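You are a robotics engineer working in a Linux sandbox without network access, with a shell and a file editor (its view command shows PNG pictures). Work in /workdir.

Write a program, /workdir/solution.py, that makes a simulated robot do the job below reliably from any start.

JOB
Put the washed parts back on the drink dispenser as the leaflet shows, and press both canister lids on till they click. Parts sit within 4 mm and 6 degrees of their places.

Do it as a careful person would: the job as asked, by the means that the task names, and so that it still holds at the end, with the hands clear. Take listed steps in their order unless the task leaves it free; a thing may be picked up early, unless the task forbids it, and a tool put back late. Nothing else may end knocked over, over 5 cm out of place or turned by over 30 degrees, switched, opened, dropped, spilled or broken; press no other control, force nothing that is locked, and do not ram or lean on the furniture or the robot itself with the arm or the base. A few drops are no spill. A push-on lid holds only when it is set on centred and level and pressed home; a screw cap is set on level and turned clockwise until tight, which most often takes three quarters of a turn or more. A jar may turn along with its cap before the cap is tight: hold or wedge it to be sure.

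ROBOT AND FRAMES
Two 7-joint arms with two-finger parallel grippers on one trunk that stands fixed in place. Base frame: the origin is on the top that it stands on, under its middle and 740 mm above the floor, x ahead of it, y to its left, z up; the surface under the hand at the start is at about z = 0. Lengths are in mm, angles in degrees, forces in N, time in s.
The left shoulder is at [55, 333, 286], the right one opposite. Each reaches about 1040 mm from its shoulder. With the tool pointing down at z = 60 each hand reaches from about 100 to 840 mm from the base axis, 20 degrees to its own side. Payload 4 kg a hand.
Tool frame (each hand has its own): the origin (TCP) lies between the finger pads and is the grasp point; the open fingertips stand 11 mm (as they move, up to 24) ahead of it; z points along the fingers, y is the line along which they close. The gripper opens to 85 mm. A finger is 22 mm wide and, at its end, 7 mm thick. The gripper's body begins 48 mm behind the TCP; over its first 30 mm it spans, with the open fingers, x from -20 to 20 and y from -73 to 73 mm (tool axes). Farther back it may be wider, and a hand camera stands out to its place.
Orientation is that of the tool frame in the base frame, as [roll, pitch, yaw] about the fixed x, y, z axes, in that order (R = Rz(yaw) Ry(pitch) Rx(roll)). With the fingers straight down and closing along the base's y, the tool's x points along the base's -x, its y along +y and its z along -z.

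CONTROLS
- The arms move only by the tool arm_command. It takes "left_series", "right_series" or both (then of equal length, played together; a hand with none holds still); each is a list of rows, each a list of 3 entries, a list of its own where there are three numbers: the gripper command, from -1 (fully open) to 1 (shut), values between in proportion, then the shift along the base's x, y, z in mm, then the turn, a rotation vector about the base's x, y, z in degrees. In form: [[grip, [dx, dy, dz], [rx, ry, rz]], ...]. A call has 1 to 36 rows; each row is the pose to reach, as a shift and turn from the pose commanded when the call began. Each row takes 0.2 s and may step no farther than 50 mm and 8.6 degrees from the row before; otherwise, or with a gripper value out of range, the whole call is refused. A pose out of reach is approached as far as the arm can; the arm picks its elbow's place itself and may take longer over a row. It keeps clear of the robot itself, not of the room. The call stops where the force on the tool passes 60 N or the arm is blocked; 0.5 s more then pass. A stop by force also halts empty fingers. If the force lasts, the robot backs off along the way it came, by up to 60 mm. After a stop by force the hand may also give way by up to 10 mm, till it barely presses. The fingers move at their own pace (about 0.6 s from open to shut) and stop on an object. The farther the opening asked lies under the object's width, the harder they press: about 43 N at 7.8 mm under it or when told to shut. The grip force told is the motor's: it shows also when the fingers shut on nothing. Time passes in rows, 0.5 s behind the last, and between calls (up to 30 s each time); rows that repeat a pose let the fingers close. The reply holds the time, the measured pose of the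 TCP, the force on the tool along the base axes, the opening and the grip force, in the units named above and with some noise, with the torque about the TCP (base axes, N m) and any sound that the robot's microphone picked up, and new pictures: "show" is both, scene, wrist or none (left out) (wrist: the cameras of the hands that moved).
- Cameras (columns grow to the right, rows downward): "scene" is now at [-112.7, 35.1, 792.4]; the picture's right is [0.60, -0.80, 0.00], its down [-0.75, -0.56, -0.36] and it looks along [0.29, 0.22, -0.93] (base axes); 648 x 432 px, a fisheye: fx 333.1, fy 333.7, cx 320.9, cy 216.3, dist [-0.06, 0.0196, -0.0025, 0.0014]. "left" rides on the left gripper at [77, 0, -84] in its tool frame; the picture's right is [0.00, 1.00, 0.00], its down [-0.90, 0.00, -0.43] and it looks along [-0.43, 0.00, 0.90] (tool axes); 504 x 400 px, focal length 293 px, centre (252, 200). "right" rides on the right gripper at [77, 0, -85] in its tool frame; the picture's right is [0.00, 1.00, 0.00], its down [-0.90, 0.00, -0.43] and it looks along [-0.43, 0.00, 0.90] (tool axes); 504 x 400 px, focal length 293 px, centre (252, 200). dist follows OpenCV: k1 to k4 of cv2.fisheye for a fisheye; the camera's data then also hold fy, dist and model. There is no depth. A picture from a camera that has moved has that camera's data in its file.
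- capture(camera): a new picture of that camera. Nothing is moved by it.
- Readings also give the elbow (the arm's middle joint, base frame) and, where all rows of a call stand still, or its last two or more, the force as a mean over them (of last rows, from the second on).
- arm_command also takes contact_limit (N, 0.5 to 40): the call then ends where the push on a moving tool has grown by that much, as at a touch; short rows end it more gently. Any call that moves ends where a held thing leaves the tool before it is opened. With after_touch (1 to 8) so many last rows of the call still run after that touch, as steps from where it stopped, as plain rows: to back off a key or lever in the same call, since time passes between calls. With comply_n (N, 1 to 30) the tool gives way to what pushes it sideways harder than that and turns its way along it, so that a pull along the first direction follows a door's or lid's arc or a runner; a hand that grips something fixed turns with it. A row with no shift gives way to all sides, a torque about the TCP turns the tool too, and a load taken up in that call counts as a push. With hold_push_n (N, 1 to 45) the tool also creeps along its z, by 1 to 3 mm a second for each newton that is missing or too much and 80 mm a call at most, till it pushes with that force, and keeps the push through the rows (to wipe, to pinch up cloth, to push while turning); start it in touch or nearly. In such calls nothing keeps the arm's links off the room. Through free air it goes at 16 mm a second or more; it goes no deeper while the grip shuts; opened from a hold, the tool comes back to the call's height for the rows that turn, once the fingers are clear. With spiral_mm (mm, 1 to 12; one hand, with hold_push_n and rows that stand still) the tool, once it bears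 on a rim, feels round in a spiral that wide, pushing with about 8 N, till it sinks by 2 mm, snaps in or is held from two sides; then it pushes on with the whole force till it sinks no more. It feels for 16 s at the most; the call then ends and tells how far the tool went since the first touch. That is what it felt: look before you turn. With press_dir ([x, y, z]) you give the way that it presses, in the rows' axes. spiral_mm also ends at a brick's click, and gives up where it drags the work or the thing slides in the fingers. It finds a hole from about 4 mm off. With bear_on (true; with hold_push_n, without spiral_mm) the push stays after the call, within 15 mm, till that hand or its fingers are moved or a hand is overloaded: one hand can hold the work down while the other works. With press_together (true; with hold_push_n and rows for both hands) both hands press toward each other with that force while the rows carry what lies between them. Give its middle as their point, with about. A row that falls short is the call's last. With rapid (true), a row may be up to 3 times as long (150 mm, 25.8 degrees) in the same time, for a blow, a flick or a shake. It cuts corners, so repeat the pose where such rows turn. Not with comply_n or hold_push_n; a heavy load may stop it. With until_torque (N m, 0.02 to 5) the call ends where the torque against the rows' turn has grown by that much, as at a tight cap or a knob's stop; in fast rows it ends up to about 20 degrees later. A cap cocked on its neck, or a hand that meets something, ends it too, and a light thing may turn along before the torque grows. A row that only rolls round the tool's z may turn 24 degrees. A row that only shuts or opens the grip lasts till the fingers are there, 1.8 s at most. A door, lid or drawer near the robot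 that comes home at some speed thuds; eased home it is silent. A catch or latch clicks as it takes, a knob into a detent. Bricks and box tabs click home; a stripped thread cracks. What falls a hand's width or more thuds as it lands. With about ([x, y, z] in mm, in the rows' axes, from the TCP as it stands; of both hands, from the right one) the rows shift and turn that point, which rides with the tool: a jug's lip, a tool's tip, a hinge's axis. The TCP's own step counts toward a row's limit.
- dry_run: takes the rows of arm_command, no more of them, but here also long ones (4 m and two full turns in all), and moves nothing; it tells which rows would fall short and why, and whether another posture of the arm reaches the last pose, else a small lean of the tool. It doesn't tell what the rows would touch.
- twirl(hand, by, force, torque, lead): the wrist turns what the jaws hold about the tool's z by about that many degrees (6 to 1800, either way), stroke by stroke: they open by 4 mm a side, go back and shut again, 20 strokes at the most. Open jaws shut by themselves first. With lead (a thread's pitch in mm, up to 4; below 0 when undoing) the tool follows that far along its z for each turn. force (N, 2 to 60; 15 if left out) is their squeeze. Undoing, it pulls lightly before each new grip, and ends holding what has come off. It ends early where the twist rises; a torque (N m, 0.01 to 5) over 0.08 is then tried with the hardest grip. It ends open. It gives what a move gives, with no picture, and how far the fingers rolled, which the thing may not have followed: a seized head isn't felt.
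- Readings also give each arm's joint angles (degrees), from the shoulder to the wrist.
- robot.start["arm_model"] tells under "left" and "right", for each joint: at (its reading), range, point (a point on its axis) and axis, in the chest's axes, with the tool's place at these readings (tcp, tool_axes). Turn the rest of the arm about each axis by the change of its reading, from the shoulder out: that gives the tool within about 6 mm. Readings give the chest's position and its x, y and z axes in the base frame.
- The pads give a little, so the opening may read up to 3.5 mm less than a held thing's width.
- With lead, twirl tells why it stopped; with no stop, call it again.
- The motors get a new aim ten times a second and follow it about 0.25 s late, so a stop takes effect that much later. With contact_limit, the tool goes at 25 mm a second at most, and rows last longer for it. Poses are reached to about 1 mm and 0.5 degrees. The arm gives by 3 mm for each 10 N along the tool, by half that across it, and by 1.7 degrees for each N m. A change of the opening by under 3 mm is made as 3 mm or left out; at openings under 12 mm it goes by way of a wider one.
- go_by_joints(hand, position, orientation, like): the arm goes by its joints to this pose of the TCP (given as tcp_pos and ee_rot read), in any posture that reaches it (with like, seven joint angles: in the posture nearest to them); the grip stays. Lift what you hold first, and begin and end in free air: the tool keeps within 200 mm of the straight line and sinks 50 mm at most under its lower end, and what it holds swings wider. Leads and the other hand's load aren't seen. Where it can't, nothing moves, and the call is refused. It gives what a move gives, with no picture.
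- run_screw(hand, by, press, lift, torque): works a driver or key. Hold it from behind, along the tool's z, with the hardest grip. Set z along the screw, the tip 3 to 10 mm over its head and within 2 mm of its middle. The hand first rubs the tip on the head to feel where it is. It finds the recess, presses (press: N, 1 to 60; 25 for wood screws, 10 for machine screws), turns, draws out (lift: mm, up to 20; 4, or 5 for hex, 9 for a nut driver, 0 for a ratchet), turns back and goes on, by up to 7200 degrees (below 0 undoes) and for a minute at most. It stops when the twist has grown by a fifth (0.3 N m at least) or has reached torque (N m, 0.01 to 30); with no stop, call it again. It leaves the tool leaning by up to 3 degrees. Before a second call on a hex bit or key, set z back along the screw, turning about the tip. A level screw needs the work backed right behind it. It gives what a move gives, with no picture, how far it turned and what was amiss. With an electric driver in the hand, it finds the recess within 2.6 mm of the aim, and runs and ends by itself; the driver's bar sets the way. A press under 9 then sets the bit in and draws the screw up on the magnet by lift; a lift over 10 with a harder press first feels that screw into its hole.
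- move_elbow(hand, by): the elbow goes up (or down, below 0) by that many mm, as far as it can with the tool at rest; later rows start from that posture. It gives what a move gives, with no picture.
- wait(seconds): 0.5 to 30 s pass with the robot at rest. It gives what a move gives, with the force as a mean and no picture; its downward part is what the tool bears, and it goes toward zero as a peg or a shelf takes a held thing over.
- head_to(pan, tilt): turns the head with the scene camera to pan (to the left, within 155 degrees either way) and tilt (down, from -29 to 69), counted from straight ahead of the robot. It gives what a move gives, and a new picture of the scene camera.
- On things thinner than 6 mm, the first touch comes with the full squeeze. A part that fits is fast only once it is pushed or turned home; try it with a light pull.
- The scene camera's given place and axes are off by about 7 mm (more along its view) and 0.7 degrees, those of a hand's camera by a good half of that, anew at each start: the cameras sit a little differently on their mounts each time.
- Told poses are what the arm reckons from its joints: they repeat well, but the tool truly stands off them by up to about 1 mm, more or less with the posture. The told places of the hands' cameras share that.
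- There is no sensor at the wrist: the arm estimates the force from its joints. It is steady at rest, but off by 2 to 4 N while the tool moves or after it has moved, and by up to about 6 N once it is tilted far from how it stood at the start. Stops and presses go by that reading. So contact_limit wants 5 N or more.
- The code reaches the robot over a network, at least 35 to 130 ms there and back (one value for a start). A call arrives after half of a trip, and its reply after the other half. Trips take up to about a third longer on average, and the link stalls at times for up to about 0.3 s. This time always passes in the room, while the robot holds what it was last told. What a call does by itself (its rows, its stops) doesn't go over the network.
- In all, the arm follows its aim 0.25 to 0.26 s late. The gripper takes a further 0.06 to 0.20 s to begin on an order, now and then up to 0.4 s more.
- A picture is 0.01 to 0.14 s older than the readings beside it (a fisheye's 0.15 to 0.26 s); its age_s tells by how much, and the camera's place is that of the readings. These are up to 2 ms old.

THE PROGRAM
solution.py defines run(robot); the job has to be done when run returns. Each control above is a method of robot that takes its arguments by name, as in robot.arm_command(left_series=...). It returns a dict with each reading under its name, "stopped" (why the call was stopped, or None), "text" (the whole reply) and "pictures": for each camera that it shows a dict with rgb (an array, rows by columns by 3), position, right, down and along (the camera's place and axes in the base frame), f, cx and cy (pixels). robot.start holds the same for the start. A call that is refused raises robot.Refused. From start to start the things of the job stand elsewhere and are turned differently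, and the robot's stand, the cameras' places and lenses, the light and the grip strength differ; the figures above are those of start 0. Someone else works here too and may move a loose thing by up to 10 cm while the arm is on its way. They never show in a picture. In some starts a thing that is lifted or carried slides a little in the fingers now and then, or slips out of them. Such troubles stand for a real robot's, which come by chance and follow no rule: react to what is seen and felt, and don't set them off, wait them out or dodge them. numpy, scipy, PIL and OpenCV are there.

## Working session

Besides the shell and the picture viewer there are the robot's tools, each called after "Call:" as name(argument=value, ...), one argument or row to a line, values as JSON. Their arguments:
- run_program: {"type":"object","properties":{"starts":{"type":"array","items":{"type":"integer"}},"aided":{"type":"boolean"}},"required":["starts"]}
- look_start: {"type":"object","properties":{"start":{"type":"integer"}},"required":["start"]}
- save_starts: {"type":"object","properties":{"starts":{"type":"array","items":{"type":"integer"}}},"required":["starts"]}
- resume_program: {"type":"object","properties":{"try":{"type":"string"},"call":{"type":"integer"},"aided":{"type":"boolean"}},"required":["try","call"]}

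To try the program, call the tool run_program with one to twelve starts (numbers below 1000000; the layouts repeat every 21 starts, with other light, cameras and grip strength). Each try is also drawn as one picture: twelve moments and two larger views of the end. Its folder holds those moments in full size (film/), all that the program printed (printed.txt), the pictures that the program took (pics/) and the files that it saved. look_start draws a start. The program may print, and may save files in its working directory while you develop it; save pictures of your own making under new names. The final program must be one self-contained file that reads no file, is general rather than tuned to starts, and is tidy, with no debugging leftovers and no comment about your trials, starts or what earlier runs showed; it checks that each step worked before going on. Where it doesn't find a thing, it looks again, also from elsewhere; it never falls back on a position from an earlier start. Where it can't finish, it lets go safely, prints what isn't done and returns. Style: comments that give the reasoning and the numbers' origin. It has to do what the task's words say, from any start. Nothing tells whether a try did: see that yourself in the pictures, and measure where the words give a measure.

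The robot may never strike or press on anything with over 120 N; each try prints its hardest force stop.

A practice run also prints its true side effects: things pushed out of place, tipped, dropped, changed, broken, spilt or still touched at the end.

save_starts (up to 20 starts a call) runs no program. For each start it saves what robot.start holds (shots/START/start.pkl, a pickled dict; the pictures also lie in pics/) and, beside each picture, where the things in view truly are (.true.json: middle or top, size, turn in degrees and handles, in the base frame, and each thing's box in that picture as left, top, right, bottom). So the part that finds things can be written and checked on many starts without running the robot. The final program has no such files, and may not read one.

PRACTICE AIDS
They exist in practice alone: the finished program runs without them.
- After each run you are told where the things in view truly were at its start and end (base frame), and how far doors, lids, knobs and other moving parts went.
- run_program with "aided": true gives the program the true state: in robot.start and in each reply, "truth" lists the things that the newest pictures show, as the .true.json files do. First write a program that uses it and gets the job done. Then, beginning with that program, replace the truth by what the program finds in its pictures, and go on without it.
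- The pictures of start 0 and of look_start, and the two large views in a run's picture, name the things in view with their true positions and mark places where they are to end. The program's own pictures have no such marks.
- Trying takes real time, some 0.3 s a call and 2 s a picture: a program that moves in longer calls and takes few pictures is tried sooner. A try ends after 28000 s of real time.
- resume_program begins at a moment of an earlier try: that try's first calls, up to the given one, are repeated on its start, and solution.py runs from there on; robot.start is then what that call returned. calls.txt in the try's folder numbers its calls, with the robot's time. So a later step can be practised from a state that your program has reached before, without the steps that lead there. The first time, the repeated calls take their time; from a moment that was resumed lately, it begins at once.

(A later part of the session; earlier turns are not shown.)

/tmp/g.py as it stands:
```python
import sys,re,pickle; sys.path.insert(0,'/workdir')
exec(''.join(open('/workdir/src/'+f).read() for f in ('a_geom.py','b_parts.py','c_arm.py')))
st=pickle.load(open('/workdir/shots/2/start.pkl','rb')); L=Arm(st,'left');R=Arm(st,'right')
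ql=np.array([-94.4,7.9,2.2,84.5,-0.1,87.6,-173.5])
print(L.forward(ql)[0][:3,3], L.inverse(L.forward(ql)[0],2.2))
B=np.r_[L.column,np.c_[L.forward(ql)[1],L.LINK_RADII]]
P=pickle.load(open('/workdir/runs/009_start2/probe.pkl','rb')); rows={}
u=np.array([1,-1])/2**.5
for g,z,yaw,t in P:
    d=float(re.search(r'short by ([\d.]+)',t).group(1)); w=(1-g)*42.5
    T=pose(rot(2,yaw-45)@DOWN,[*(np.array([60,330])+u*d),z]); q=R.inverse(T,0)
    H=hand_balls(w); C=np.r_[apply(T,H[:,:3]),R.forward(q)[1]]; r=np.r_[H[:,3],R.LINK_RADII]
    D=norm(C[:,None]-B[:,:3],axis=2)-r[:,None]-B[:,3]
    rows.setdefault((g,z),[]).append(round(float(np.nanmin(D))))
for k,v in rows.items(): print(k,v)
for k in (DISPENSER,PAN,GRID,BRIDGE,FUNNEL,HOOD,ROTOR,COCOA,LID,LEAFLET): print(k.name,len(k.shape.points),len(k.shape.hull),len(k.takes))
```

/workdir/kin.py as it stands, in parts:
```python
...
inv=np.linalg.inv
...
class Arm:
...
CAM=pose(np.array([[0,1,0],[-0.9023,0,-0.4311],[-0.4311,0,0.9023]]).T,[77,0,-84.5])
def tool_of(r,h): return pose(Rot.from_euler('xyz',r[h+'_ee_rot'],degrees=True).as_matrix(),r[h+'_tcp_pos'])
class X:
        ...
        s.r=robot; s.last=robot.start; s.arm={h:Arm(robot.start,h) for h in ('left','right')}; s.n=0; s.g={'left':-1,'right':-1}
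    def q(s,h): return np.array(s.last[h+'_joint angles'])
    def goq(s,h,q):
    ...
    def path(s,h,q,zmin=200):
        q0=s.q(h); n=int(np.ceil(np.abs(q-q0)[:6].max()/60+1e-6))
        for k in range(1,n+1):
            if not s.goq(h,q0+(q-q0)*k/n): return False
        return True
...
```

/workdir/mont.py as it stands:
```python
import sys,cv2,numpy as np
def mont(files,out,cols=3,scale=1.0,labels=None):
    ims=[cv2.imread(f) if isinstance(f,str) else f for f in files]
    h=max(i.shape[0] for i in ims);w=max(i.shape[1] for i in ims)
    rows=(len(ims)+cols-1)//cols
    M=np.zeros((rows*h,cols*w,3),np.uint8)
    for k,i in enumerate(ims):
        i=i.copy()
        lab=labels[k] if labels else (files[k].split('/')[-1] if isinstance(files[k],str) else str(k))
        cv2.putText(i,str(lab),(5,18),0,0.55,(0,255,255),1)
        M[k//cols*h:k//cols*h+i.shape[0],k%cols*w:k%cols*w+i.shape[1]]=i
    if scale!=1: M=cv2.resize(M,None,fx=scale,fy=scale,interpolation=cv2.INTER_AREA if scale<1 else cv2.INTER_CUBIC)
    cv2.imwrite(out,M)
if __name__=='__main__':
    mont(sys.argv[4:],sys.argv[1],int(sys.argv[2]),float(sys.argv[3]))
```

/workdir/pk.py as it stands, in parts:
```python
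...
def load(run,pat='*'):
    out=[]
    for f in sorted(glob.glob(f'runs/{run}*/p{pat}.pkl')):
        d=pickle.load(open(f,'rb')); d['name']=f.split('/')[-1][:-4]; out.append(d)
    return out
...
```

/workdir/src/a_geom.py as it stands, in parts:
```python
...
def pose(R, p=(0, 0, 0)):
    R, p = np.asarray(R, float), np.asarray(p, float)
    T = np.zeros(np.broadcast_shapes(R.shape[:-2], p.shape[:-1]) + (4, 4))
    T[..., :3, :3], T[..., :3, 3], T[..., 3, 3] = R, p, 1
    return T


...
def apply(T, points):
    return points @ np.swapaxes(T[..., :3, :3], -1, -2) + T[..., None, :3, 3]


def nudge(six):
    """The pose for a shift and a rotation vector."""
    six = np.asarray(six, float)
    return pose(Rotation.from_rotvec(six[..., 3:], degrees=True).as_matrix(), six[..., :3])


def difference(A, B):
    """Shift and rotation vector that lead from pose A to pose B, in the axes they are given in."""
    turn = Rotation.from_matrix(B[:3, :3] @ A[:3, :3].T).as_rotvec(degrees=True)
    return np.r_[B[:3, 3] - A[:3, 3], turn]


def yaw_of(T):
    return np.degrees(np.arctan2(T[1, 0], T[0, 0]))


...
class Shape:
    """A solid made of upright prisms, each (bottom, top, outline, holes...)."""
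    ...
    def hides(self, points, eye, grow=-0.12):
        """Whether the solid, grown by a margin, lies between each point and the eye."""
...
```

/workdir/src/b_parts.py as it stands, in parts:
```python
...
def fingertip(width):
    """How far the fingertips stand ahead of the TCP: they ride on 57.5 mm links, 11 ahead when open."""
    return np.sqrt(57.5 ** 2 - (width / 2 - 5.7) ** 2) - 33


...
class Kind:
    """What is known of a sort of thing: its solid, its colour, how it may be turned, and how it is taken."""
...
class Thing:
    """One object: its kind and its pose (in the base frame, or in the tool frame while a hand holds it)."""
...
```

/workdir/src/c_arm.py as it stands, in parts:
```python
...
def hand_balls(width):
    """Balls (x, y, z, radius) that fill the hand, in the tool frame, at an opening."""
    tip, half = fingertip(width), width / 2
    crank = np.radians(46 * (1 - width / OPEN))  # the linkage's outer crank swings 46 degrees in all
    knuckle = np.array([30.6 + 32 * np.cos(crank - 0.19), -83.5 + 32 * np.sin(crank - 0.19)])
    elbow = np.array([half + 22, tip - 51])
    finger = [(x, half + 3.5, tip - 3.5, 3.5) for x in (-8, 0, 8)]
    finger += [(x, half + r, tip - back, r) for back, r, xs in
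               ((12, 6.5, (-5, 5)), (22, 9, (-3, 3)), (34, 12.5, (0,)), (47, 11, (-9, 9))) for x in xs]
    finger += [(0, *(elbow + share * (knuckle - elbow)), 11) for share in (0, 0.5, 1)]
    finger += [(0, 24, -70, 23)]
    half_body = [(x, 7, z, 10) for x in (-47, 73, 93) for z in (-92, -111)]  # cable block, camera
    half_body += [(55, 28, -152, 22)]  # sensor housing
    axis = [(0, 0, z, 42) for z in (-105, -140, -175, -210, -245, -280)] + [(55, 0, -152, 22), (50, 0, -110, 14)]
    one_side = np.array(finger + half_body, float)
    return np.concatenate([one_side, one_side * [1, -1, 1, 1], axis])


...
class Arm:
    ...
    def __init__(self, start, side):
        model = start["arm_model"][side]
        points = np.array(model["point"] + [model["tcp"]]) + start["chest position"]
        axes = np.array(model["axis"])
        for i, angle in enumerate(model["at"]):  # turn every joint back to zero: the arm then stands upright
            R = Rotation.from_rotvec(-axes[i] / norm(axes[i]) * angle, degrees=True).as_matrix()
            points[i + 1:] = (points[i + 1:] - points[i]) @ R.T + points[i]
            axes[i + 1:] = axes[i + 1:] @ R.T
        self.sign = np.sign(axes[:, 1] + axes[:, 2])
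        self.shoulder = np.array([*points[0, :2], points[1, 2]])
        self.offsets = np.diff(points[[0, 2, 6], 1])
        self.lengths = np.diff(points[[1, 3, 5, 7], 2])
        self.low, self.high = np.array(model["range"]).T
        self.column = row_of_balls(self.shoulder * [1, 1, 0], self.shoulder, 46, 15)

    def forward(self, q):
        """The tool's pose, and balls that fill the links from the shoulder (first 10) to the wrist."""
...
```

```bash
cd /workdir; python3 - <<'E'
s=open('src/c_arm.py').read()
s=s.replace("""    finger += [(0, *(elbow + share * (knuckle - elbow)), 11) for share in (0, 0.5, 1)]
""","""    finger += [(x, *(elbow + share * (knuckle - elbow)), 11) for share in (0, 0.6, 1) for x in (-9, 9)]
""").replace("[(x, 7, z, 10) for x in (-47, 73, 93) for z in (-92, -111)]","[(x, 11, z, 8) for x in (-49, 72, 95) for z in (-90, -112)]").replace("(55, 28, -152, 22)","(59, 31, -152, 22)")
open('src/c_arm.py','w').write(s)
E
python3 /tmp/g.py | head -8; cat > /tmp/lay2.py <<'E'
import sys,glob,json,re,pickle; import numpy as np
L={}
for s in range(40):
    for f in glob.glob(f'/workdir/shots/{s}/pics/*.true.json'):
        for t in json.load(open(f))['things']: L.setdefault(s%21,{})[t['name'],tuple(t['centre'])]=t
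pickle.dump({k:list(v.values()) for k,v in L.items()},open('/workdir/layouts.pkl','wb'))
for k,v in L.items():
    d=[t for t in v.values() if t['name']=='drink dispenser']; print(k,len(v),d[0]['centre'] if d else None,[t['name'] for t in v.values() if t['name'] not in ('drip pan','cup grid','bowl bridge','mixing funnel','steam hood','cocoa canister','malt canister','powder rotor','canister lid','leaflet','drink dispenser')])
E
python3 /tmp/lay2.py
```

```text
[ 19.89952528 700.15185773 379.94295233] [-9.440e+01  7.900e+00  2.200e+00  8.450e+01 -1.000e-01  8.760e+01
 -1.735e+02]
(0.55, 46) [13, 7, 6, 2, 6, 6, 4, 4, 5, 5, 4, 5, 5, 2, 4, 2, 1, 6, 4, 4, 2, 1, 9, 7]
(0.55, 57) [9, 7, 7, 3, 6, 5, 4, 3, 5, 5, 3, 5, 5, 2, 3, 2, 1, 5, 4, 3, 2, 3, 10, 7]
(0.55, 100) [8, 8, 6, 4, 0, 2, 5, 3, 1, 4, 2, 11]
(0.55, 160) [0, 3, 7, 6, 1, -4, -4, 1, 3, 6, 3, 2]
(0.55, 260) [-11, -3, 5, 2, -2, -16, -22, -17, 5, 2, -2, -9]
(-0.5, 46) [13, 7, 6, 2, 7, 7, 6, 6, 5, 5, 4, 5, 5, 2, 4, 2, 3, 7, 6, 6, 3, 1, 9, 7]
0 15 [270.0, 300.0, 87.0] []
1 18 [450.0, -80.0, 87.0] []
2 15 [270.0, 350.0, 87.0] []
3 18 [320.0, 650.0, 87.0] ['tiffin lid', 'medium tiffin tin', 'tiffin handle', 'deep tiffin tin']
4 16 None ['tiffin lid', 'medium tiffin tin']
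5 15 [320.0, 350.0, 87.0] []
6 15 [320.0, 350.0, 87.0] []
7 16 [270.0, 600.0, 87.0] ['tiffin lid', 'medium tiffin tin', 'tiffin handle']
8 17 [320.0, 650.0, 87.0] ['tiffin lid', 'medium tiffin tin', 'tiffin handle']
9 15 [320.0, 350.0, 87.0] []
10 15 [320.0, 250.0, 87.0] []
11 17 [320.0, 650.0, 87.0] ['tiffin lid', 'medium tiffin tin', 'tiffin handle', 'deep tiffin tin']
12 15 None ['tiffin lid']
13 15 [270.0, 350.0, 87.0] []
14 15 [320.0, 350.0, 87.0] ['tiffin lid']
15 16 [320.0, 450.0, 87.0] ['tiffin lid']
16 17 [320.0, 650.0, 87.0] ['tiffin lid', 'medium tiffin tin', 'tiffin handle']
17 15 [270.0, 350.0, 87.0] []
18 14 [320.0, 300.0, 87.0] []
19 14 None ['tiffin lid']
20 15 [270.0, 300.0, 87.0] []
```

```bash
cd /workdir/src; cat > d_vision.py <<'E'
# ---------------------------------------------------------------------------------- seeing

def sample(image, pixels):
    """The image's values at pixel places given in a 2-D array of them; zero outside the image."""
    return cv2.remap(image, np.ascontiguousarray(pixels, np.float32), None, cv2.INTER_LINEAR)


def blur(image, sigma):
    return cv2.GaussianBlur(image, (0, 0), sigma)


class Mount:
    """How a camera truly sits, as a pose in the frame that the robot tells for it."""

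    def __init__(self):
        self.T = np.eye(4)


class View:
    """One picture, with its camera and the balls of the robot's own body that may stand in front."""

    def __init__(self, picture, mount, balls):
        axes = np.array([picture["right"], picture["down"], picture["along"]]).T
        self.told = pose(Rotation.from_matrix(axes).as_matrix(), picture["position"])
        self.mount, self.dist = mount, picture.get("dist")
        self.focal = np.array([picture["f"], picture.get("fy") or picture["f"]])
        self.centre = np.array([picture["cx"], picture["cy"]]) - 0.5
        self.balls = balls[norm(balls[:, :3] - self.told[:3, 3], axis=1) > balls[:, 3] + 32]  # not its own housing
        # The square root evens out edges in light and in shade.
        rgb = picture["rgb"].astype(np.float32)
        self.tone = np.sqrt(blur(rgb, 0.7) / np.float32(np.percentile(rgb, 90) + 1) + 0.02)
        # Edge directions as (cos, sin) of the doubled angle, about 1 long on any clear edge. Slow
        # ramps, as at shadows, are taken out first; the camera's grain sets what counts as clear.
        detail = self.tone - blur(self.tone, 3)
        gx, gy = cv2.Sobel(detail, -1, 1, 0, scale=1 / 8), cv2.Sobel(detail, -1, 0, 1, scale=1 / 8)
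        xx, xy, yy = (blur((a * b).sum(2), 0.6) for a, b in ((gx, gx), (gx, gy), (gy, gy)))
        self.grain = float(np.sqrt(np.percentile(xx + yy, 35)))
        self.lines = np.dstack([xx - yy, 2 * xy]) / (xx + yy + (2.5 * self.grain + 0.004) ** 2)[..., None]

    @property
    def camera(self):
        return self.told @ self.mount.T

    @property
    def eye(self):
        return self.camera[:3, 3]

    def lens(self, points):
        """Pixels of points given in the camera's frame."""
        if self.dist is None:
            return points[..., :2] / np.maximum(points[..., 2:], 1) * self.focal + self.centre
        aside = norm(points[..., :2], axis=-1, keepdims=True) + 1e-9
        angle = np.arctan2(aside, points[..., 2:])
        angle = angle * np.polyval([*self.dist[::-1], 1], angle ** 2)
        return points[..., :2] / aside * angle * self.focal + self.centre

    def project(self, points):
        return self.lens(apply(inv(self.camera), points))

    def shows(self, points, margin=2.5):
        """Which points lie in the picture, and not behind the robot."""
        shown = (np.abs(self.project(points) - self.centre) < self.centre - 4).all(-1)
        ray, to_ball = points[shown] - self.eye, self.balls[:, :3] - self.eye
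        length = norm(ray, axis=1, keepdims=True)
        along = (ray / length) @ to_ball.T
        reach = self.balls[:, 3] * 1.1 + margin
        behind = ((to_ball ** 2).sum(1) - along ** 2 < reach ** 2) & (along > 0) & (along < length + self.balls[:, 3])
        shown[shown] = ~behind.any(1)
        return shown

    def trace(self, T, points, tangents):
        """Pixels, normals and pixels per mm along the edge, for edge points of a thing at pose T."""
        local = inv(self.camera) @ T
        pixels = self.lens(apply(local, points))
        along = self.lens(apply(local, points + tangents)) - pixels
        scale = norm(along, axis=-1) + 1e-9
        return pixels, along[..., ::-1] * [1, -1] / scale[..., None], scale

    def edges(self, thing, others=()):
        """The thing's edge points and tangents that this picture can show, and their share of all."""
        points, tangents = thing.shape.edges(apply(inv(thing.T), self.eye)[0])
        world = apply(thing.T, points)
        shown = self.shows(world)
        for other in others:
            if other is not thing and shown.any():
                into = inv(other.T)
                shown[shown] = ~other.shape.hides(apply(into, world[shown]), apply(into, self.eye)[0], 0.5)
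        return points[shown], tangents[shown], shown.mean()

    def match(self, pixels, normals, tolerance):
        """How far along each normal the best edge lies, preferring near ones, and how clear it is."""
        reach = int(2.5 * tolerance + 2)
        offsets = np.arange(-reach, reach + 0.1, 0.5)
        across = pixels[:, None] + offsets[:, None] * normals[:, None]
        profile = sum(sample(self.tone, across + k * normals[:, None, ::-1] * [1, -1]) for k in (-1.5, 0, 1.5)) / 3
        slope = norm(profile[:, 2:] - profile[:, :-2], axis=2)
        before, here, after = slope[:, :-2], slope[:, 1:-1], slope[:, 2:]
        clear = here ** 2 / (here ** 2 + (3 * self.grain + 0.012) ** 2)
        worth = clear * (here >= after) * (here > before) * np.exp(-0.5 * (offsets[2:-2] / tolerance) ** 2)
        best = np.arange(len(pixels)), worth.argmax(1)
        fine = 0.25 * (before[best] - after[best]) / np.minimum(before[best] - 2 * here[best] + after[best], -1e-6)
        return offsets[2:-2][best[1]] + np.clip(fine, -0.25, 0.25), clear[best] * (worth[best] > 0.01)

    def support(self, thing, others=()):
        """How well the picture bears the thing's edges out (0 to 1), and what share of them it could show."""
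        points, tangents, share = self.edges(thing, others)
        if len(points) < 12:
            return 0, 0
        pixels, normals, scale = self.trace(thing.T, points, tangents)
        agreement = (sample(self.lines, pixels[None])[0] * doubled(normals)).sum(1)
        return np.average(agreement, weights=scale), share


def doubled(normals):
    x, y = normals[..., 0], normals[..., 1]
    return np.stack([x * x - y * y, 2 * x * y], -1)


def fit(sights, freedom, tolerances, others=()):
    """Moves things and mounts till the models' edges lie on the pictures' (Gauss-Newton).

    sights: pairs of a thing and a view. freedom: for each body that may move, how far it is likely to
    be off, as three shifts and three turns in its own frame. tolerances: pixels, one for each round.
    """
    bodies = list(freedom)
    starts = [body.T for body in bodies]
    stiffness = 1 / (np.concatenate([freedom[body] for body in bodies]) + 1e-3) ** 2
    x = np.zeros(len(stiffness))
    for turn, tolerance in enumerate(tolerances):
        if turn % 3 == 0:
            shown = [view.edges(thing, others) for thing, view in sights]
        H, g = np.diag(stiffness), -stiffness * x
        for (thing, view), (points, tangents, _) in zip(sights, shown):
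            if len(points) < 8:
                continue
            pixels, normals, scale = view.trace(thing.T, points, tangents)
            gap, weight = view.match(pixels, normals, tolerance)
            weight = weight / (1 + (2 * gap / tolerance) ** 2) * np.minimum(scale * thing.shape.step / 10, 1)
            local = inv(view.camera) @ thing.T
            seen = apply(local, points)
            rate = np.stack([((view.lens(seen + step) - pixels) * normals).sum(1) for step in np.eye(3) / 10], 1) * 10
            J = np.zeros((len(points), len(x)))
            for body, lever, push in ((thing, points, rate @ local[:3, :3]), (view.mount, seen, -rate)):
                if body in freedom:
                    i = 6 * bodies.index(body)
                    J[:, i:i + 6] = np.c_[push, np.radians(np.cross(lever, push))]
            H += J.T @ (J * weight[:, None])
            g += J.T @ (weight * gap)
        x += np.linalg.solve(H, g)
        for body, start, six in zip(bodies, starts, x.reshape(-1, 6)):
            body.T = start @ nudge(six)


def candidates(view, shape, rest, yaws, centre, reach, cell, count):
    """The likeliest poses of a shape that rests in a given way, within a square on the counter.

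    A level slice of the room looks the same wherever a thing stands in it. So the picture's edge
    directions are laid out on a grid for each height, and each edge point of the model, at each yaw,
    adds one shifted window of these grids to the score of all places at once.
    """
    half = int(reach / cell)
    rim = int(norm(np.abs(shape.middle) + shape.half) / cell) + int(norm(rest[:2, 3]) / cell) + 2
    ticks = np.arange(-half - rim, half + rim + 1) * cell
    grid = np.stack(np.meshgrid(centre[0] + ticks, centre[1] + ticks, [0], indexing="ij"), -1)[:, :, 0]
    spread = max(0.6, 0.6 * cell * view.focal[0] / norm(view.eye - [*centre, 0]))
    lines, slices, scores = blur(view.lines, spread), {}, []
    for yaw in yaws:
        T = at(*centre, 0, yaw) @ rest
        points, tangents = shape.edges(apply(inv(T), view.eye)[0])
        points, tangents = (part[::len(points) // 120 + 1] for part in (points, tangents))
        _, normals, scale = view.trace(T, points, tangents)
        cells = np.round((apply(T, points) - [*centre, 0]) / cell).astype(int) + [rim, rim, 0]
        score = np.zeros((2 * half + 1, 2 * half + 1), np.float32)
        for (i, j, level), weights in zip(cells, doubled(normals) * scale[:, None] / scale.sum()):
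            if level not in slices:
                slices[level] = cv2.split(sample(lines, view.project(grid + [0, 0, level * cell])))
            for layer, weight in zip(slices[level], weights):
                cv2.scaleAdd(layer[i:i + len(score), j:j + len(score)], weight, score, score)
        scores.append(score)
    best = np.max(scores, 0)
    peaks = np.argwhere(best == cv2.dilate(best, np.ones((7, 7))))
    peaks = peaks[np.argsort(-best[tuple(peaks.T)])[:count]]
    return [(best[i, j], at(*grid[i + rim, j + rim], yaws[np.argmax([s[i, j] for s in scores])]) @ rest)
            for i, j in peaks]


E
cat > /workdir/dev.py <<'E'
import sys,re,pickle,json,glob,time,os
exec(''.join(open(f).read() for f in sorted(glob.glob('/workdir/src/[a-y]_*.py'))))
from mont import mont
np.set_printoptions(precision=1,suppress=True,linewidth=200)
def bright(rgb,g=0.7):
    a=rgb[...,::-1].astype(float); return np.clip((a/np.percentile(a,99.5))**g*255,0,255).astype(np.uint8)
def draw(view,rgb,things,z=2,others=(),cols=None):
    im=cv2.resize(bright(rgb),None,fx=z,fy=z,interpolation=cv2.INTER_CUBIC)
    for k,t in enumerate(things):
        P,_,_=view.edges(t,others)
        for u in (view.project(apply(t.T,P))+.5)*z-.5:
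            cv2.circle(im,(int(u[0]*16),int(u[1]*16)),10,cols[k] if cols else (0,255,0),-1,cv2.LINE_AA,4)
    return im
def balls_of(r,arms):
    B=[HEAD_POST]
    for s,a in arms.items():
        T,C=a.forward(np.array(r[s+'_joint angles'])); H=hand_balls(r[s+'_gripper_width'])
        B+=[a.column,np.c_[C,a.LINK_RADII],np.c_[apply(T,H[:,:3]),H[:,3]]]
    return np.concatenate(B)
KINDS={k.name:k for k in (PAN,GRID,BRIDGE,FUNNEL,HOOD,ROTOR,COCOA,MALT,LID,LEAFLET)}; KINDS['drink dispenser']=DISPENSER
def true_thing(t):
    k=KINDS.get(t['name'])
    if k is None: return None
    T=at(*t['centre'][:2],t['foot_top_z'][0] if 'foot_top_z' in t else 0,t['yaw'])
    if k in (COCOA,MALT): T=T@at(0,27)
    if k is LEAFLET: T=T@EASEL
    return Thing(k,T)
LAY=pickle.load(open('/workdir/layouts.pkl','rb'))
def layout(n): return [t for t in map(true_thing,LAY[n%21]) if t]
E
cd /workdir; cat > /tmp/t1.py <<'E'
sys_path=__import__('sys').path.insert(0,'/workdir')
from dev import *
ims=[]
for s in (0,1,3,25):
    st=pickle.load(open(f'shots/{s}/start.pkl','rb')); arms={h:Arm(st,h) for h in ('left','right')}
    for c in ('scene','left'):
        v=View(st['pictures'][c],Mount(),balls_of(st,arms)); print(v.grain)
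        ims.append(draw(v,st['pictures'][c]['rgb'],layout(s),1))
        m=np.hypot(*cv2.split(v.lines)); ims.append(cv2.cvtColor((m*255).astype(np.uint8),cv2.COLOR_GRAY2BGR))
mont(ims,'v/a.png',4,0.8)
E
python3 /tmp/t1.py
```

```text
0.008503678254783154
0.005174728110432625
0.006761285476386547
0.006101730279624462
0.004636211786419153
0.00355177721939981
0.004176170099526644
0.0037791223730891943
```

View /workdir/v/a.png

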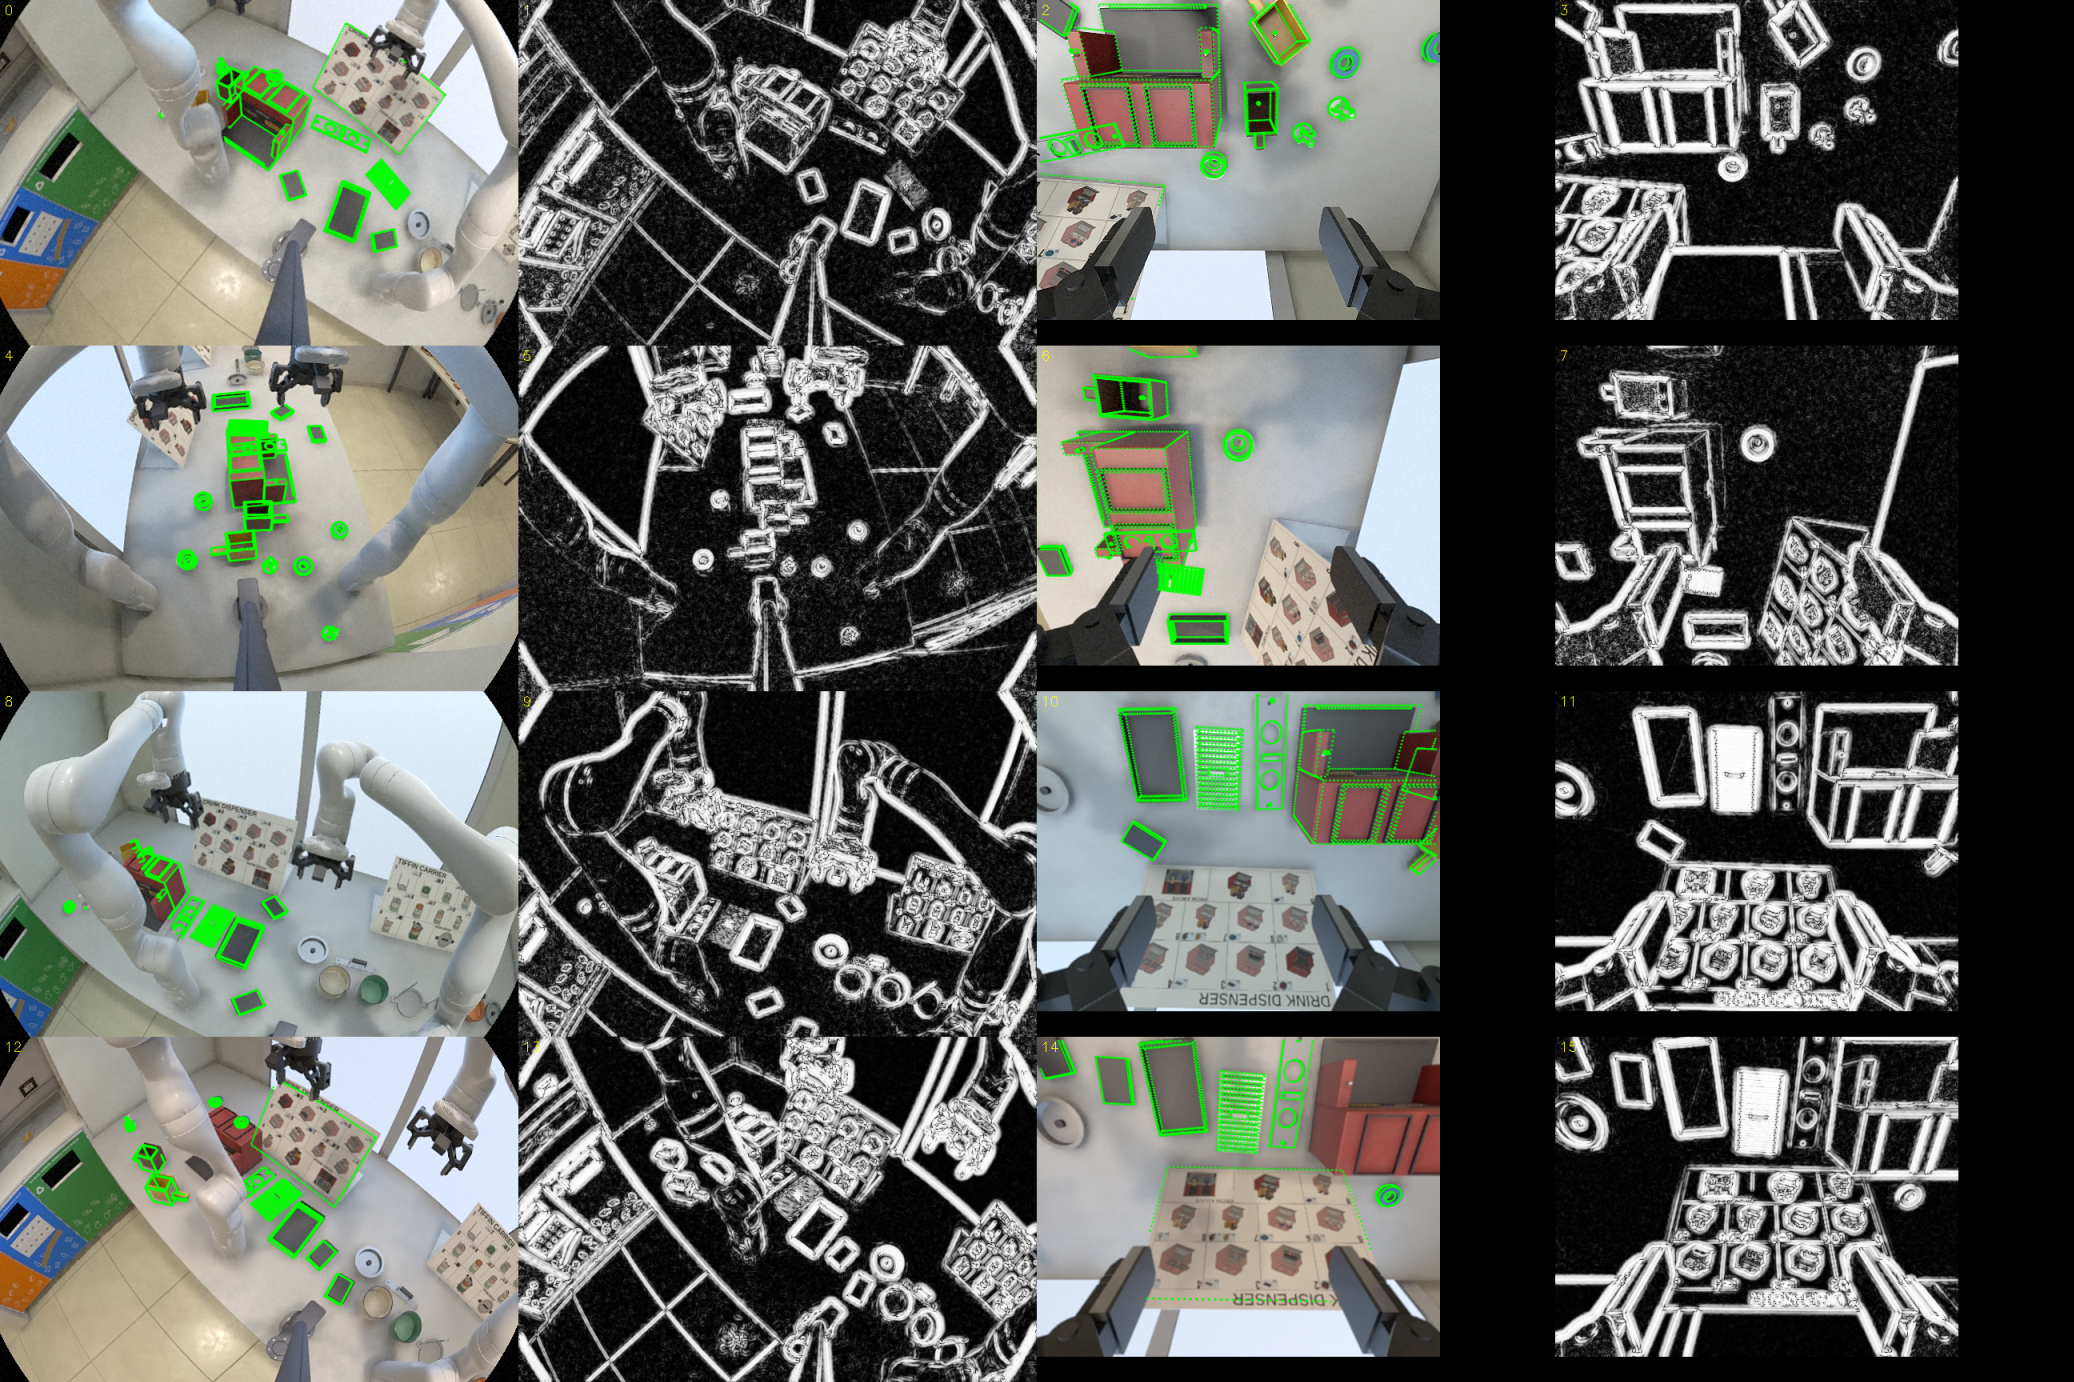

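```bash
cd /workdir; python3 - <<'E'
s=open('src/d_vision.py').read()
s=s.replace("""        self.lines = np.dstack([xx - yy, 2 * xy]) / (xx + yy + (2.5 * self.grain + 0.004) ** 2)[..., None]
""","""        strongest = cv2.dilate(xx + yy, cv2.getStructuringElement(cv2.MORPH_ELLIPSE, (7, 7)))
        self.lines = np.dstack([xx - yy, 2 * xy]) / np.sqrt((xx + yy + 1e-9) * (strongest + (3 * self.grain + 0.004) ** 2))[..., None]
        # Colour, free of the camera's cast: the bulk of any picture is the grey counter.
        log = np.log(blur(rgb, 1.0) + 4)
        light = log[log[..., 1] > np.percentile(log[..., 1], 40)]
        self.colour = log - np.median(light, 0)
""")
open('src/d_vision.py','w').write(s)
E
cat > /tmp/t2.py <<'E'
sys_path=__import__('sys').path.insert(0,'/workdir')
from dev import *
def find_disp(v):
    c=v.colour; red=((c[...,0]-c[...,1]>0.3)&(np.abs(c[...,1]-c[...,2])<0.5*(c[...,0]-c[...,1]))).astype(np.float32)
    t=np.arange(-1000,1001,20.); G=np.stack(np.meshgrid(t,t,[120],indexing='ij'),-1)[:,:,0]
    m=cv2.blur(sample(red,v.project(G))*v.shows(G),(9,9))
    i=np.unravel_index(m.argmax(),m.shape)
    if m[i]<0.2: return None
    out=[]
    for sc,T in candidates(v,DISPENSER.shape,np.eye(4),np.arange(0,360,6),G[i][:2],140,5,3):
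        th=Thing(DISPENSER,T); fit([(th,v)],{th:[10,10,6,1,1,4]},[4,3,3,2,2,1.5])
        out.append((*v.support(th),sc,m[i],th))
    return sorted(out,key=lambda o:-o[0])
ims=[]
for s in range(40):
    st=pickle.load(open(f'shots/{s}/start.pkl','rb')); arms={h:Arm(st,h) for h in ('left','right')}
    d=[t for t in layout(s) if t.kind is DISPENSER]; line=''
    for c in ('scene','left','right'):
        t0=time.time();v=View(st['pictures'][c],Mount(),balls_of(st,arms))
        o=find_disp(v)
        if o: 
            e=difference(d[0].T,o[0][4].T)[[0,1,5]] if d else np.r_[o[0][4].T[:2,3],yaw_of(o[0][4].T)]
            line+=f' | {c} sup {o[0][0]:.2f} ({o[1][0]:.2f}) share {o[0][1]:.2f} red {o[0][3]:.2f} {e.round()}'
        if s in (0,25) and c!='right': m=np.hypot(*cv2.split(v.lines)); ims.append(cv2.cvtColor((m*255).astype(np.uint8),cv2.COLOR_GRAY2BGR))
    print(s,line,round(time.time()-t0,1))
mont(ims,'v/a.png',2,1)
E
python3 /tmp/t2.py
```

```text
0  | scene sup 0.54 (0.45) share 0.92 red 0.84 [-5. -3. -0.] | left sup 0.65 (0.49) share 1.00 red 0.81 [5. 0. 0.] | right sup 0.14 (0.14) share 0.77 red 0.22 [ 170. -100.  174.] 0.3
1  | scene sup 0.54 (0.34) share 1.00 red 0.82 [-3.  2. -0.] | left sup 0.55 (0.33) share 0.94 red 0.79 [-1.  2. -0.] | right sup 0.62 (0.46) share 0.96 red 0.71 [ 4. -1.  0.] 0.3
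2  | scene sup 0.52 (0.41) share 0.85 red 0.86 [-3. -0. -0.] | left sup 0.57 (0.41) share 0.76 red 0.71 [5. 3. 0.] | right sup 0.66 (0.21) share 0.32 red 0.56 [ 2. -1. -1.] 0.3
3  | scene sup 0.58 (0.42) share 0.42 red 0.70 [-7.  8.  0.] | left sup 0.64 (0.47) share 0.89 red 0.74 [ 2. -5.  0.] 0.0
4  | scene sup 0.63 (0.44) share 0.15 red 0.42 [263. 589. -90.] | left sup 0.62 (0.55) share 0.93 red 0.91 [267. 596. -90.] 0.0
5  | scene sup 0.59 (0.49) share 0.87 red 0.86 [-4. 18.  0.] | right sup 0.13 (0.12) share 0.89 red 0.54 [  18. -225.  -84.] 0.3
6  | scene sup 0.56 (0.46) share 0.94 red 0.84 [ -2. -10.   0.] | left sup 0.67 (0.54) share 1.00 red 0.76 [-1.  3. -0.] | right sup 0.17 (0.09) share 0.63 red 0.43 [ 20. -90. -96.] 0.3
7  | left sup 0.69 (0.27) share 0.31 red 0.43 [ 3. -5.  0.] 0.0
8  | scene sup 0.57 (0.42) share 0.47 red 0.73 [-4.  2.  1.] | left sup 0.65 (0.59) share 1.00 red 0.76 [-4.  6. -0.] 0.0
9  | scene sup 0.58 (0.48) share 0.95 red 0.81 [3. 2. 0.] | left sup 0.55 (0.33) share 0.37 red 0.22 [-1.  0. -1.] | right sup 0.13 (0.13) share 0.92 red 0.38 [  29. -234.  -90.] 0.3
10  | scene sup 0.56 (0.48) share 1.00 red 0.82 [-10.  -2.   0.] | left sup 0.66 (0.50) share 1.00 red 0.75 [ 7.  4. -0.] | right sup 0.66 (0.37) share 0.35 red 0.50 [ 5. -1.  0.] 0.3
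11  | scene sup 0.60 (0.36) share 0.16 red 0.41 [-7.  2. -2.] | left sup 0.66 (0.58) share 1.00 red 0.89 [ 1. -1. -0.] 0.0
12  | scene sup 0.60 (0.46) share 0.45 red 0.65 [244. 497. -90.] | left sup 0.59 (0.53) share 0.76 red 0.49 [266. 502. -90.] 0.0
13  | scene sup 0.61 (0.51) share 0.80 red 0.82 [-13.  -4.  -0.] | left sup 0.66 (0.39) share 0.39 red 0.36 [7. 2. 1.] 0.0
14  | scene sup 0.53 (0.45) share 0.94 red 0.84 [ 1. -2. -0.] | right sup 0.11 (0.11) share 0.97 red 0.32 [  68. -248.  -90.] 0.3
15  | scene sup 0.53 (0.42) share 0.81 red 0.86 [11.  3.  0.] | left sup 0.54 (0.45) share 0.75 red 0.59 [-3. -3.  0.] 0.0
16  | scene sup 0.14 (0.13) share 1.00 red 0.46 [ 201. -221. -162.] | left sup 0.64 (0.58) share 1.00 red 0.85 [-1.  7. -0.] 0.0
17  | scene sup 0.59 (0.47) share 0.82 red 0.84 [-16.  -4.  -0.] | left sup 0.57 (0.54) share 0.52 red 0.67 [-4.  6. -0.] | right sup 0.25 (0.23) share 0.74 red 0.44 [  45. -224.  -90.] 0.3
18  | scene sup 0.58 (0.48) share 0.99 red 0.84 [-5.  4. -0.] | left sup 0.63 (0.50) share 1.00 red 0.78 [7. 2. 1.] | right sup 0.70 (0.23) share 0.38 red 0.55 [ 5.  1. -0.] 0.3
19  | scene sup 0.60 (0.46) share 0.53 red 0.76 [311. 560. -90.] | left sup 0.63 (0.61) share 0.82 red 0.77 [314. 553. -90.] 0.0
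20  | scene sup 0.58 (0.48) share 0.95 red 0.78 [-4.  1. -0.] | left sup 0.57 (0.23) share 0.27 red 0.25 [-8.  5. -1.] | right sup 0.70 (0.39) share 0.48 red 0.74 [-5. -1.  0.] 0.3
21  | scene sup 0.58 (0.48) share 0.97 red 0.82 [ -9. -14.   0.] | left sup 0.63 (0.37) share 0.47 red 0.67 [ 4. -3. -0.] 0.0
22  | scene sup 0.56 (0.35) share 1.00 red 0.82 [12. -3. -0.] | left sup 0.59 (0.34) share 0.95 red 0.81 [9. 5. 0.] | right sup 0.61 (0.44) share 0.93 red 0.80 [ 7. -2.  0.] 0.3
23  | scene sup 0.56 (0.44) share 0.87 red 0.88 [ 1.  4. -0.] | left sup 0.68 (0.45) share 0.92 red 0.74 [ 8. -0. -0.] 0.0
24  | scene sup 0.62 (0.43) share 0.36 red 0.67 [-5. 11.  0.] | left sup 0.58 (0.48) share 1.00 red 0.81 [-4.  1. -0.] 0.0
25  | scene sup 0.53 (0.43) share 0.51 red 0.76 [281. 598. -90.] | left sup 0.62 (0.41) share 0.68 red 0.77 [269. 602. -90.] 0.0
26  | scene sup 0.53 (0.44) share 0.99 red 0.83 [ 2.  3. -0.] | left sup 0.67 (0.52) share 0.79 red 0.72 [1. 1. 0.] | right sup 0.69 (0.41) share 0.41 red 0.69 [-1. -2.  0.] 0.3
27  | scene sup 0.56 (0.46) share 0.97 red 0.86 [ 0. -6. -1.] | left sup 0.63 (0.47) share 0.65 red 0.71 [-12.   5.   0.] | right sup 0.65 (0.38) share 0.60 red 0.73 [0. 1. 0.] 0.3
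28  | scene sup 0.32 (0.09) share 0.44 red 0.46 [ 117.   16. -179.] | left sup 0.47 (0.40) share 0.67 red 0.73 [-4.  8.  1.] 0.0
29  | scene sup 0.59 (0.43) share 0.44 red 0.74 [-3. -5. -0.] | left sup 0.66 (0.59) share 0.99 red 0.88 [-3. -4. -0.] 0.0
30  | scene sup 0.56 (0.45) share 0.96 red 0.84 [ 6. -0. -0.] | left sup 0.66 (0.55) share 1.00 red 0.76 [ 3.  3. -0.] | right sup 0.61 (0.38) share 0.48 red 0.68 [-2.  4. -0.] 0.3
31  | scene sup 0.57 (0.51) share 1.00 red 0.83 [-2. -3. -0.] | left sup 0.57 (0.30) share 0.44 red 0.66 [-1. -4.  1.] | right sup 0.68 (0.31) share 0.26 red 0.56 [ 9.  2. -1.] 0.3
32  | scene sup 0.59 (0.41) share 0.38 red 0.66 [-6. -3. -0.] | left sup 0.62 (0.59) share 1.00 red 0.88 [-1. -1. -0.] 0.0
33  | scene sup 0.60 (0.46) share 0.53 red 0.76 [267. 502. -90.] | left sup 0.59 (0.52) share 0.76 red 0.50 [264. 502. -90.] 0.0
34  | scene sup 0.54 (0.45) share 0.87 red 0.88 [-1. -7. -1.] | left sup 0.64 (0.51) share 0.39 red 0.53 [-1.  7. -0.] 0.0
35  | scene sup 0.56 (0.47) share 0.96 red 0.83 [ 1. -5.  0.] | left sup 0.68 (0.48) share 0.82 red 0.77 [-4.  4.  0.] | right sup 0.66 (0.34) share 0.54 red 0.73 [ 2.  2. -0.] 0.3
36  | scene sup 0.56 (0.45) share 0.84 red 0.79 [ 4. -1.  1.] | left sup 0.56 (0.45) share 0.65 red 0.36 [-3.  1.  0.] 0.0
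37  | scene sup 0.55 (0.40) share 0.44 red 0.70 [ 1.  5. -0.] | left sup 0.59 (0.56) share 1.00 red 0.91 [-1. -3. -0.] 0.0
38  | scene sup 0.59 (0.47) share 0.86 red 0.78 [-8.  5.  0.] | left sup 0.60 (0.46) share 0.78 red 0.72 [-2. -5.  0.] 0.0
39  | scene sup 0.57 (0.49) share 1.00 red 0.84 [13.  5. -1.] | left sup 0.52 (0.47) share 0.73 red 0.70 [ 2. -0.  0.] | right sup 0.22 (0.18) share 0.73 red 0.42 [ 111. -103.  175.] 0.3
```

View /workdir/v/a.png

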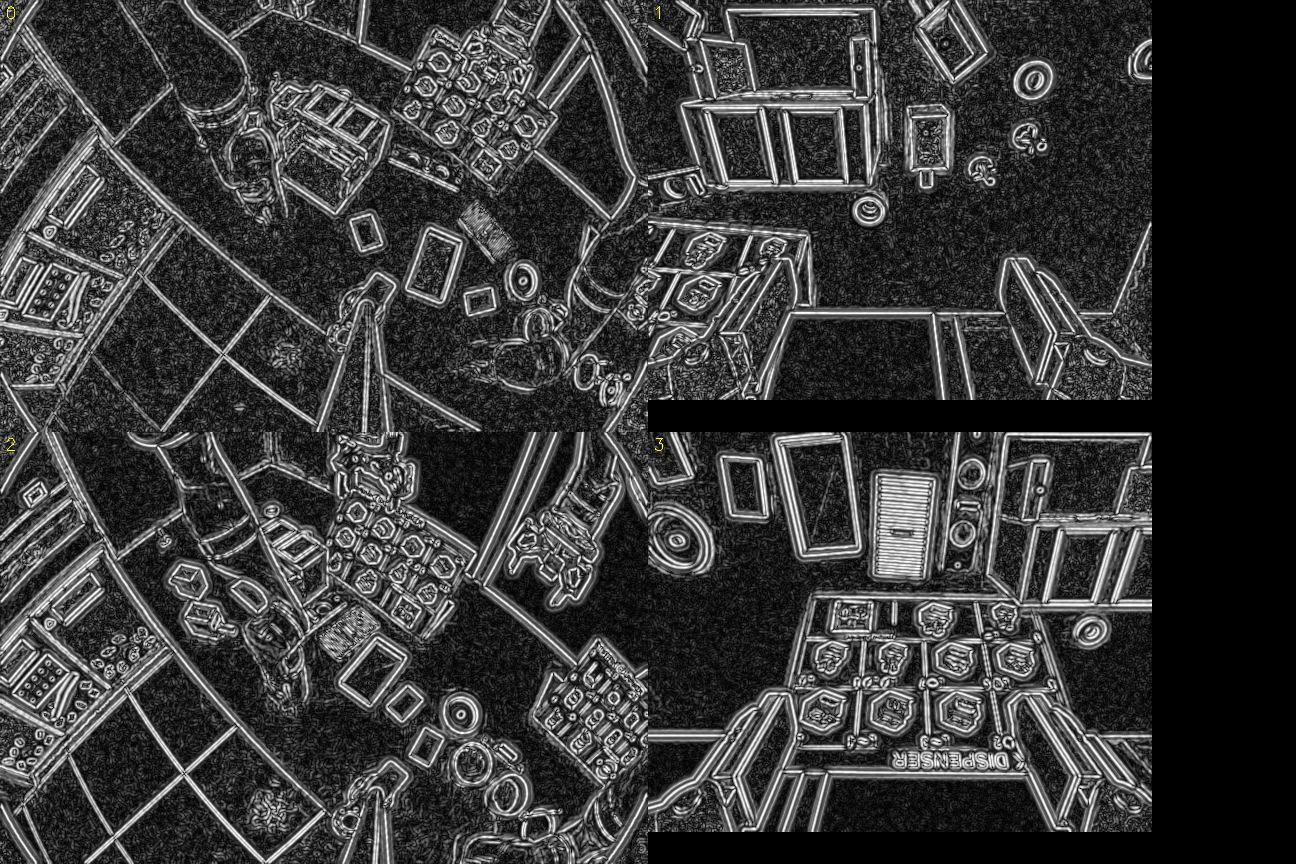

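```bash
cd /workdir; python3 - <<'E'
s=open('src/d_vision.py').read()
a=s.index("        detail = self.tone - blur"); b=s.index("        # Colour, free")
s=s[:a]+"""        gx, gy = cv2.Sobel(self.tone, -1, 1, 0, scale=1 / 8), cv2.Sobel(self.tone, -1, 0, 1, scale=1 / 8)
        xx, xy, yy = (blur((a * b).sum(2), 0.6) for a, b in ((gx, gx), (gx, gy), (gy, gy)))
        self.grain = float(np.sqrt(np.percentile(xx + yy, 35)))
        crisp = np.maximum((gx * (gx - blur(gx, 3)) + gy * (gy - blur(gy, 3))).sum(2), 0)
        strongest = cv2.dilate(crisp, np.ones((5, 5))) + (3 * self.grain + 0.004) ** 2
        strength = np.sqrt(crisp / strongest) * crisp / (crisp + (2 * self.grain) ** 2)
        self.lines = np.dstack([xx - yy, 2 * xy]) * (strength / (xx + yy + 1e-9))[..., None]
"""+s[b:]
open('src/d_vision.py','w').write(s)
E
cat > /tmp/t3.py <<'E'
sys_path=__import__('sys').path.insert(0,'/workdir')
from dev import *
import copy
def pads(w,th=7):
    tip=fingertip(w)
    return Thing(Kind('pads',Shape(*[(tip-37.5,tip,(0,k*(w+th)/2,22,th)) for k in (-1,1)],step=2),None),np.eye(4))
def tool_of(r,h): return pose(Rotation.from_euler('xyz',r[h+'_ee_rot'],degrees=True).as_matrix(),r[h+'_tcp_pos'])
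ims=[]
for s in range(12):
    st=pickle.load(open(f'shots/{s}/start.pkl','rb')); arms={h:Arm(st,h) for h in ('left','right')}
    for c in ('left','right'):
        v=View(st['pictures'][c],Mount(),balls_of(st,arms)); u=copy.copy(v); u.told=inv(tool_of(st,c))@v.told; u.balls=u.balls[:0]
        p=pads(st[c+'_gripper_width']); P,Tn,_=u.edges(p)
        t=np.arange(-12,12.1,1.); G=np.stack(np.meshgrid(t,t,t),-1).reshape(-1,3); t0=time.time()
        _,n,sc=u.trace(p.T,P,Tn); px=u.lens(apply(inv(u.told),P)-G[:,None])
        S=(sample(blur(u.lines,1.5),px)*doubled(n)*sc[:,None]).sum((1,2))/sc.sum()
        v.mount.T=at(*G[S.argmax()]); fit([(p,u)],{v.mount:[2,2,2,.2,.2,.2]},[3,2,2,1.5,1.5,1])
        print(s,c,G[S.argmax()],difference(np.eye(4),v.mount.T).round(2),round(u.support(p)[0],2),round(time.time()-t0,2),end=' ')
        d=[t for t in layout(s) if t.kind is DISPENSER]
        if d and v.support(d[0])[1]>.5:
            T=d[0].T; fit([(d[0],v)],{d[0]:[4,4,4,1,1,1]},[4,3,3,2,2,1.5,1,1]); print(difference(T,d[0].T),end='')
        print()
        if s<2: ims.append(draw(u,st['pictures'][c]['rgb'],[p],3)[690:1140])
m=np.hypot(*cv2.split(v.lines)); ims.append(cv2.cvtColor((m*255).astype(np.uint8),cv2.COLOR_GRAY2BGR))
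mont(ims,'v/a.png',1,1)
E
python3 /tmp/t3.py
```

```text
0 left [ 1. -2.  0.] [ 1.5 -1.8 -0.2  0.   0.  -0. ] 0.45 0.28 [ 2.3  1.9 -1.1  0.5 -0.   0.4]
0 right [ 0. -6. -1.] [-0.4 -6.  -1.5 -0.   0.   0. ] 0.44 0.21 
1 left [-5.  2.  1.] [-5.3  2.2  1.1  0.   0.   0. ] 0.43 0.24 [ 0.9 -2.3 -1.1 -0.5  0.1 -0.4]
1 right [ 2.  1. -8.] [ 1.7  0.5 -7.8  0.  -0.1 -0.1] 0.51 0.16 [ 1.8  0.3  0.6  0.  -0.5 -0.1]
2 left [-3. -7. -1.] [-2.9 -7.1 -1.4 -0.   0.   0. ] 0.49 0.16 [-1.8  1.   0.1  0.3  0.4  0.1]
2 right [ 3. -3.  3.] [ 2.5 -2.8  3.2 -0.  -0.1 -0.2] 0.53 0.17 
3 left [ 4. -2. -7.] [ 3.9 -2.1 -6.7 -0.   0.   0.1] 0.48 0.16 [-2.  -0.  -2.5 -0.3  0.1  0.1]
3 right [ 3. -2.  6.] [ 3.2 -2.   6.2  0.   0.   0.1] 0.55 0.16 
4 left [4. 1. 3.] [ 3.5  0.5  2.9 -0.  -0.  -0.1] 0.45 0.16 
4 right [ 3.  1. -1.] [ 3.   1.3 -1.2 -0.  -0.1 -0.3] 0.54 0.16 
5 left [-1.  2. -2.] [-1.6  1.4 -2.8 -0.   0.1  0. ] 0.44 0.16 
5 right [3. 1. 5.] [ 3.5  0.8  4.3  0.   0.  -0. ] 0.51 0.16 
6 left [-4. -1. -1.] [-4.  -1.2 -1.  -0.   0.1  0.1] 0.51 0.28 [-2.5  0.4  0.2  0.   0.4 -0.1]
6 right [-1.  0.  0.] [-1.1  0.1  0.5  0.  -0.1 -0.2] 0.48 0.16 
7 left [4. 0. 2.] [ 4.1 -0.1  1.8  0.   0.1  0.2] 0.5 0.16 
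7 right [ 0. -4.  0.] [ 0.3 -3.8  0.5 -0.  -0.1 -0.1] 0.5 0.16 
8 left [-4.  1.  6.] [-3.7  1.   6.2  0.  -0.1 -0.3] 0.5 0.16 [-0.3  1.4 -2.   0.  -0.   0.2]
8 right [ 0.  0. -2.] [ 0.4 -0.2 -1.8  0.  -0.1 -0.3] 0.45 0.15 
9 left [-2. -1.  7.] [-2.2 -1.   6.5  0.  -0.1 -0.2] 0.46 0.16 
9 right [3. 3. 2.] [ 3.1  2.8  2.2  0.  -0.  -0. ] 0.49 0.17 
10 left [-2. -5. -1.] [-2.2 -4.5 -0.9  0.  -0.  -0.2] 0.46 0.16 [ 2.5  1.2 -0.9  0.1 -0.1 -0.2]
10 right [ 0. -6. -2.] [-0.4 -6.5 -1.8 -0.   0.1  0.1] 0.47 0.16 
11 left [-2.  1. -2.] [-2.1  0.6 -2.1 -0.   0.1  0.1] 0.44 0.23 [ 0.5 -2.1 -2.7 -0.2 -0.2 -0.1]
11 right [ 3.  1. -3.] [ 2.6  1.  -3.3 -0.  -0.  -0.1] 0.49 0.15 
```

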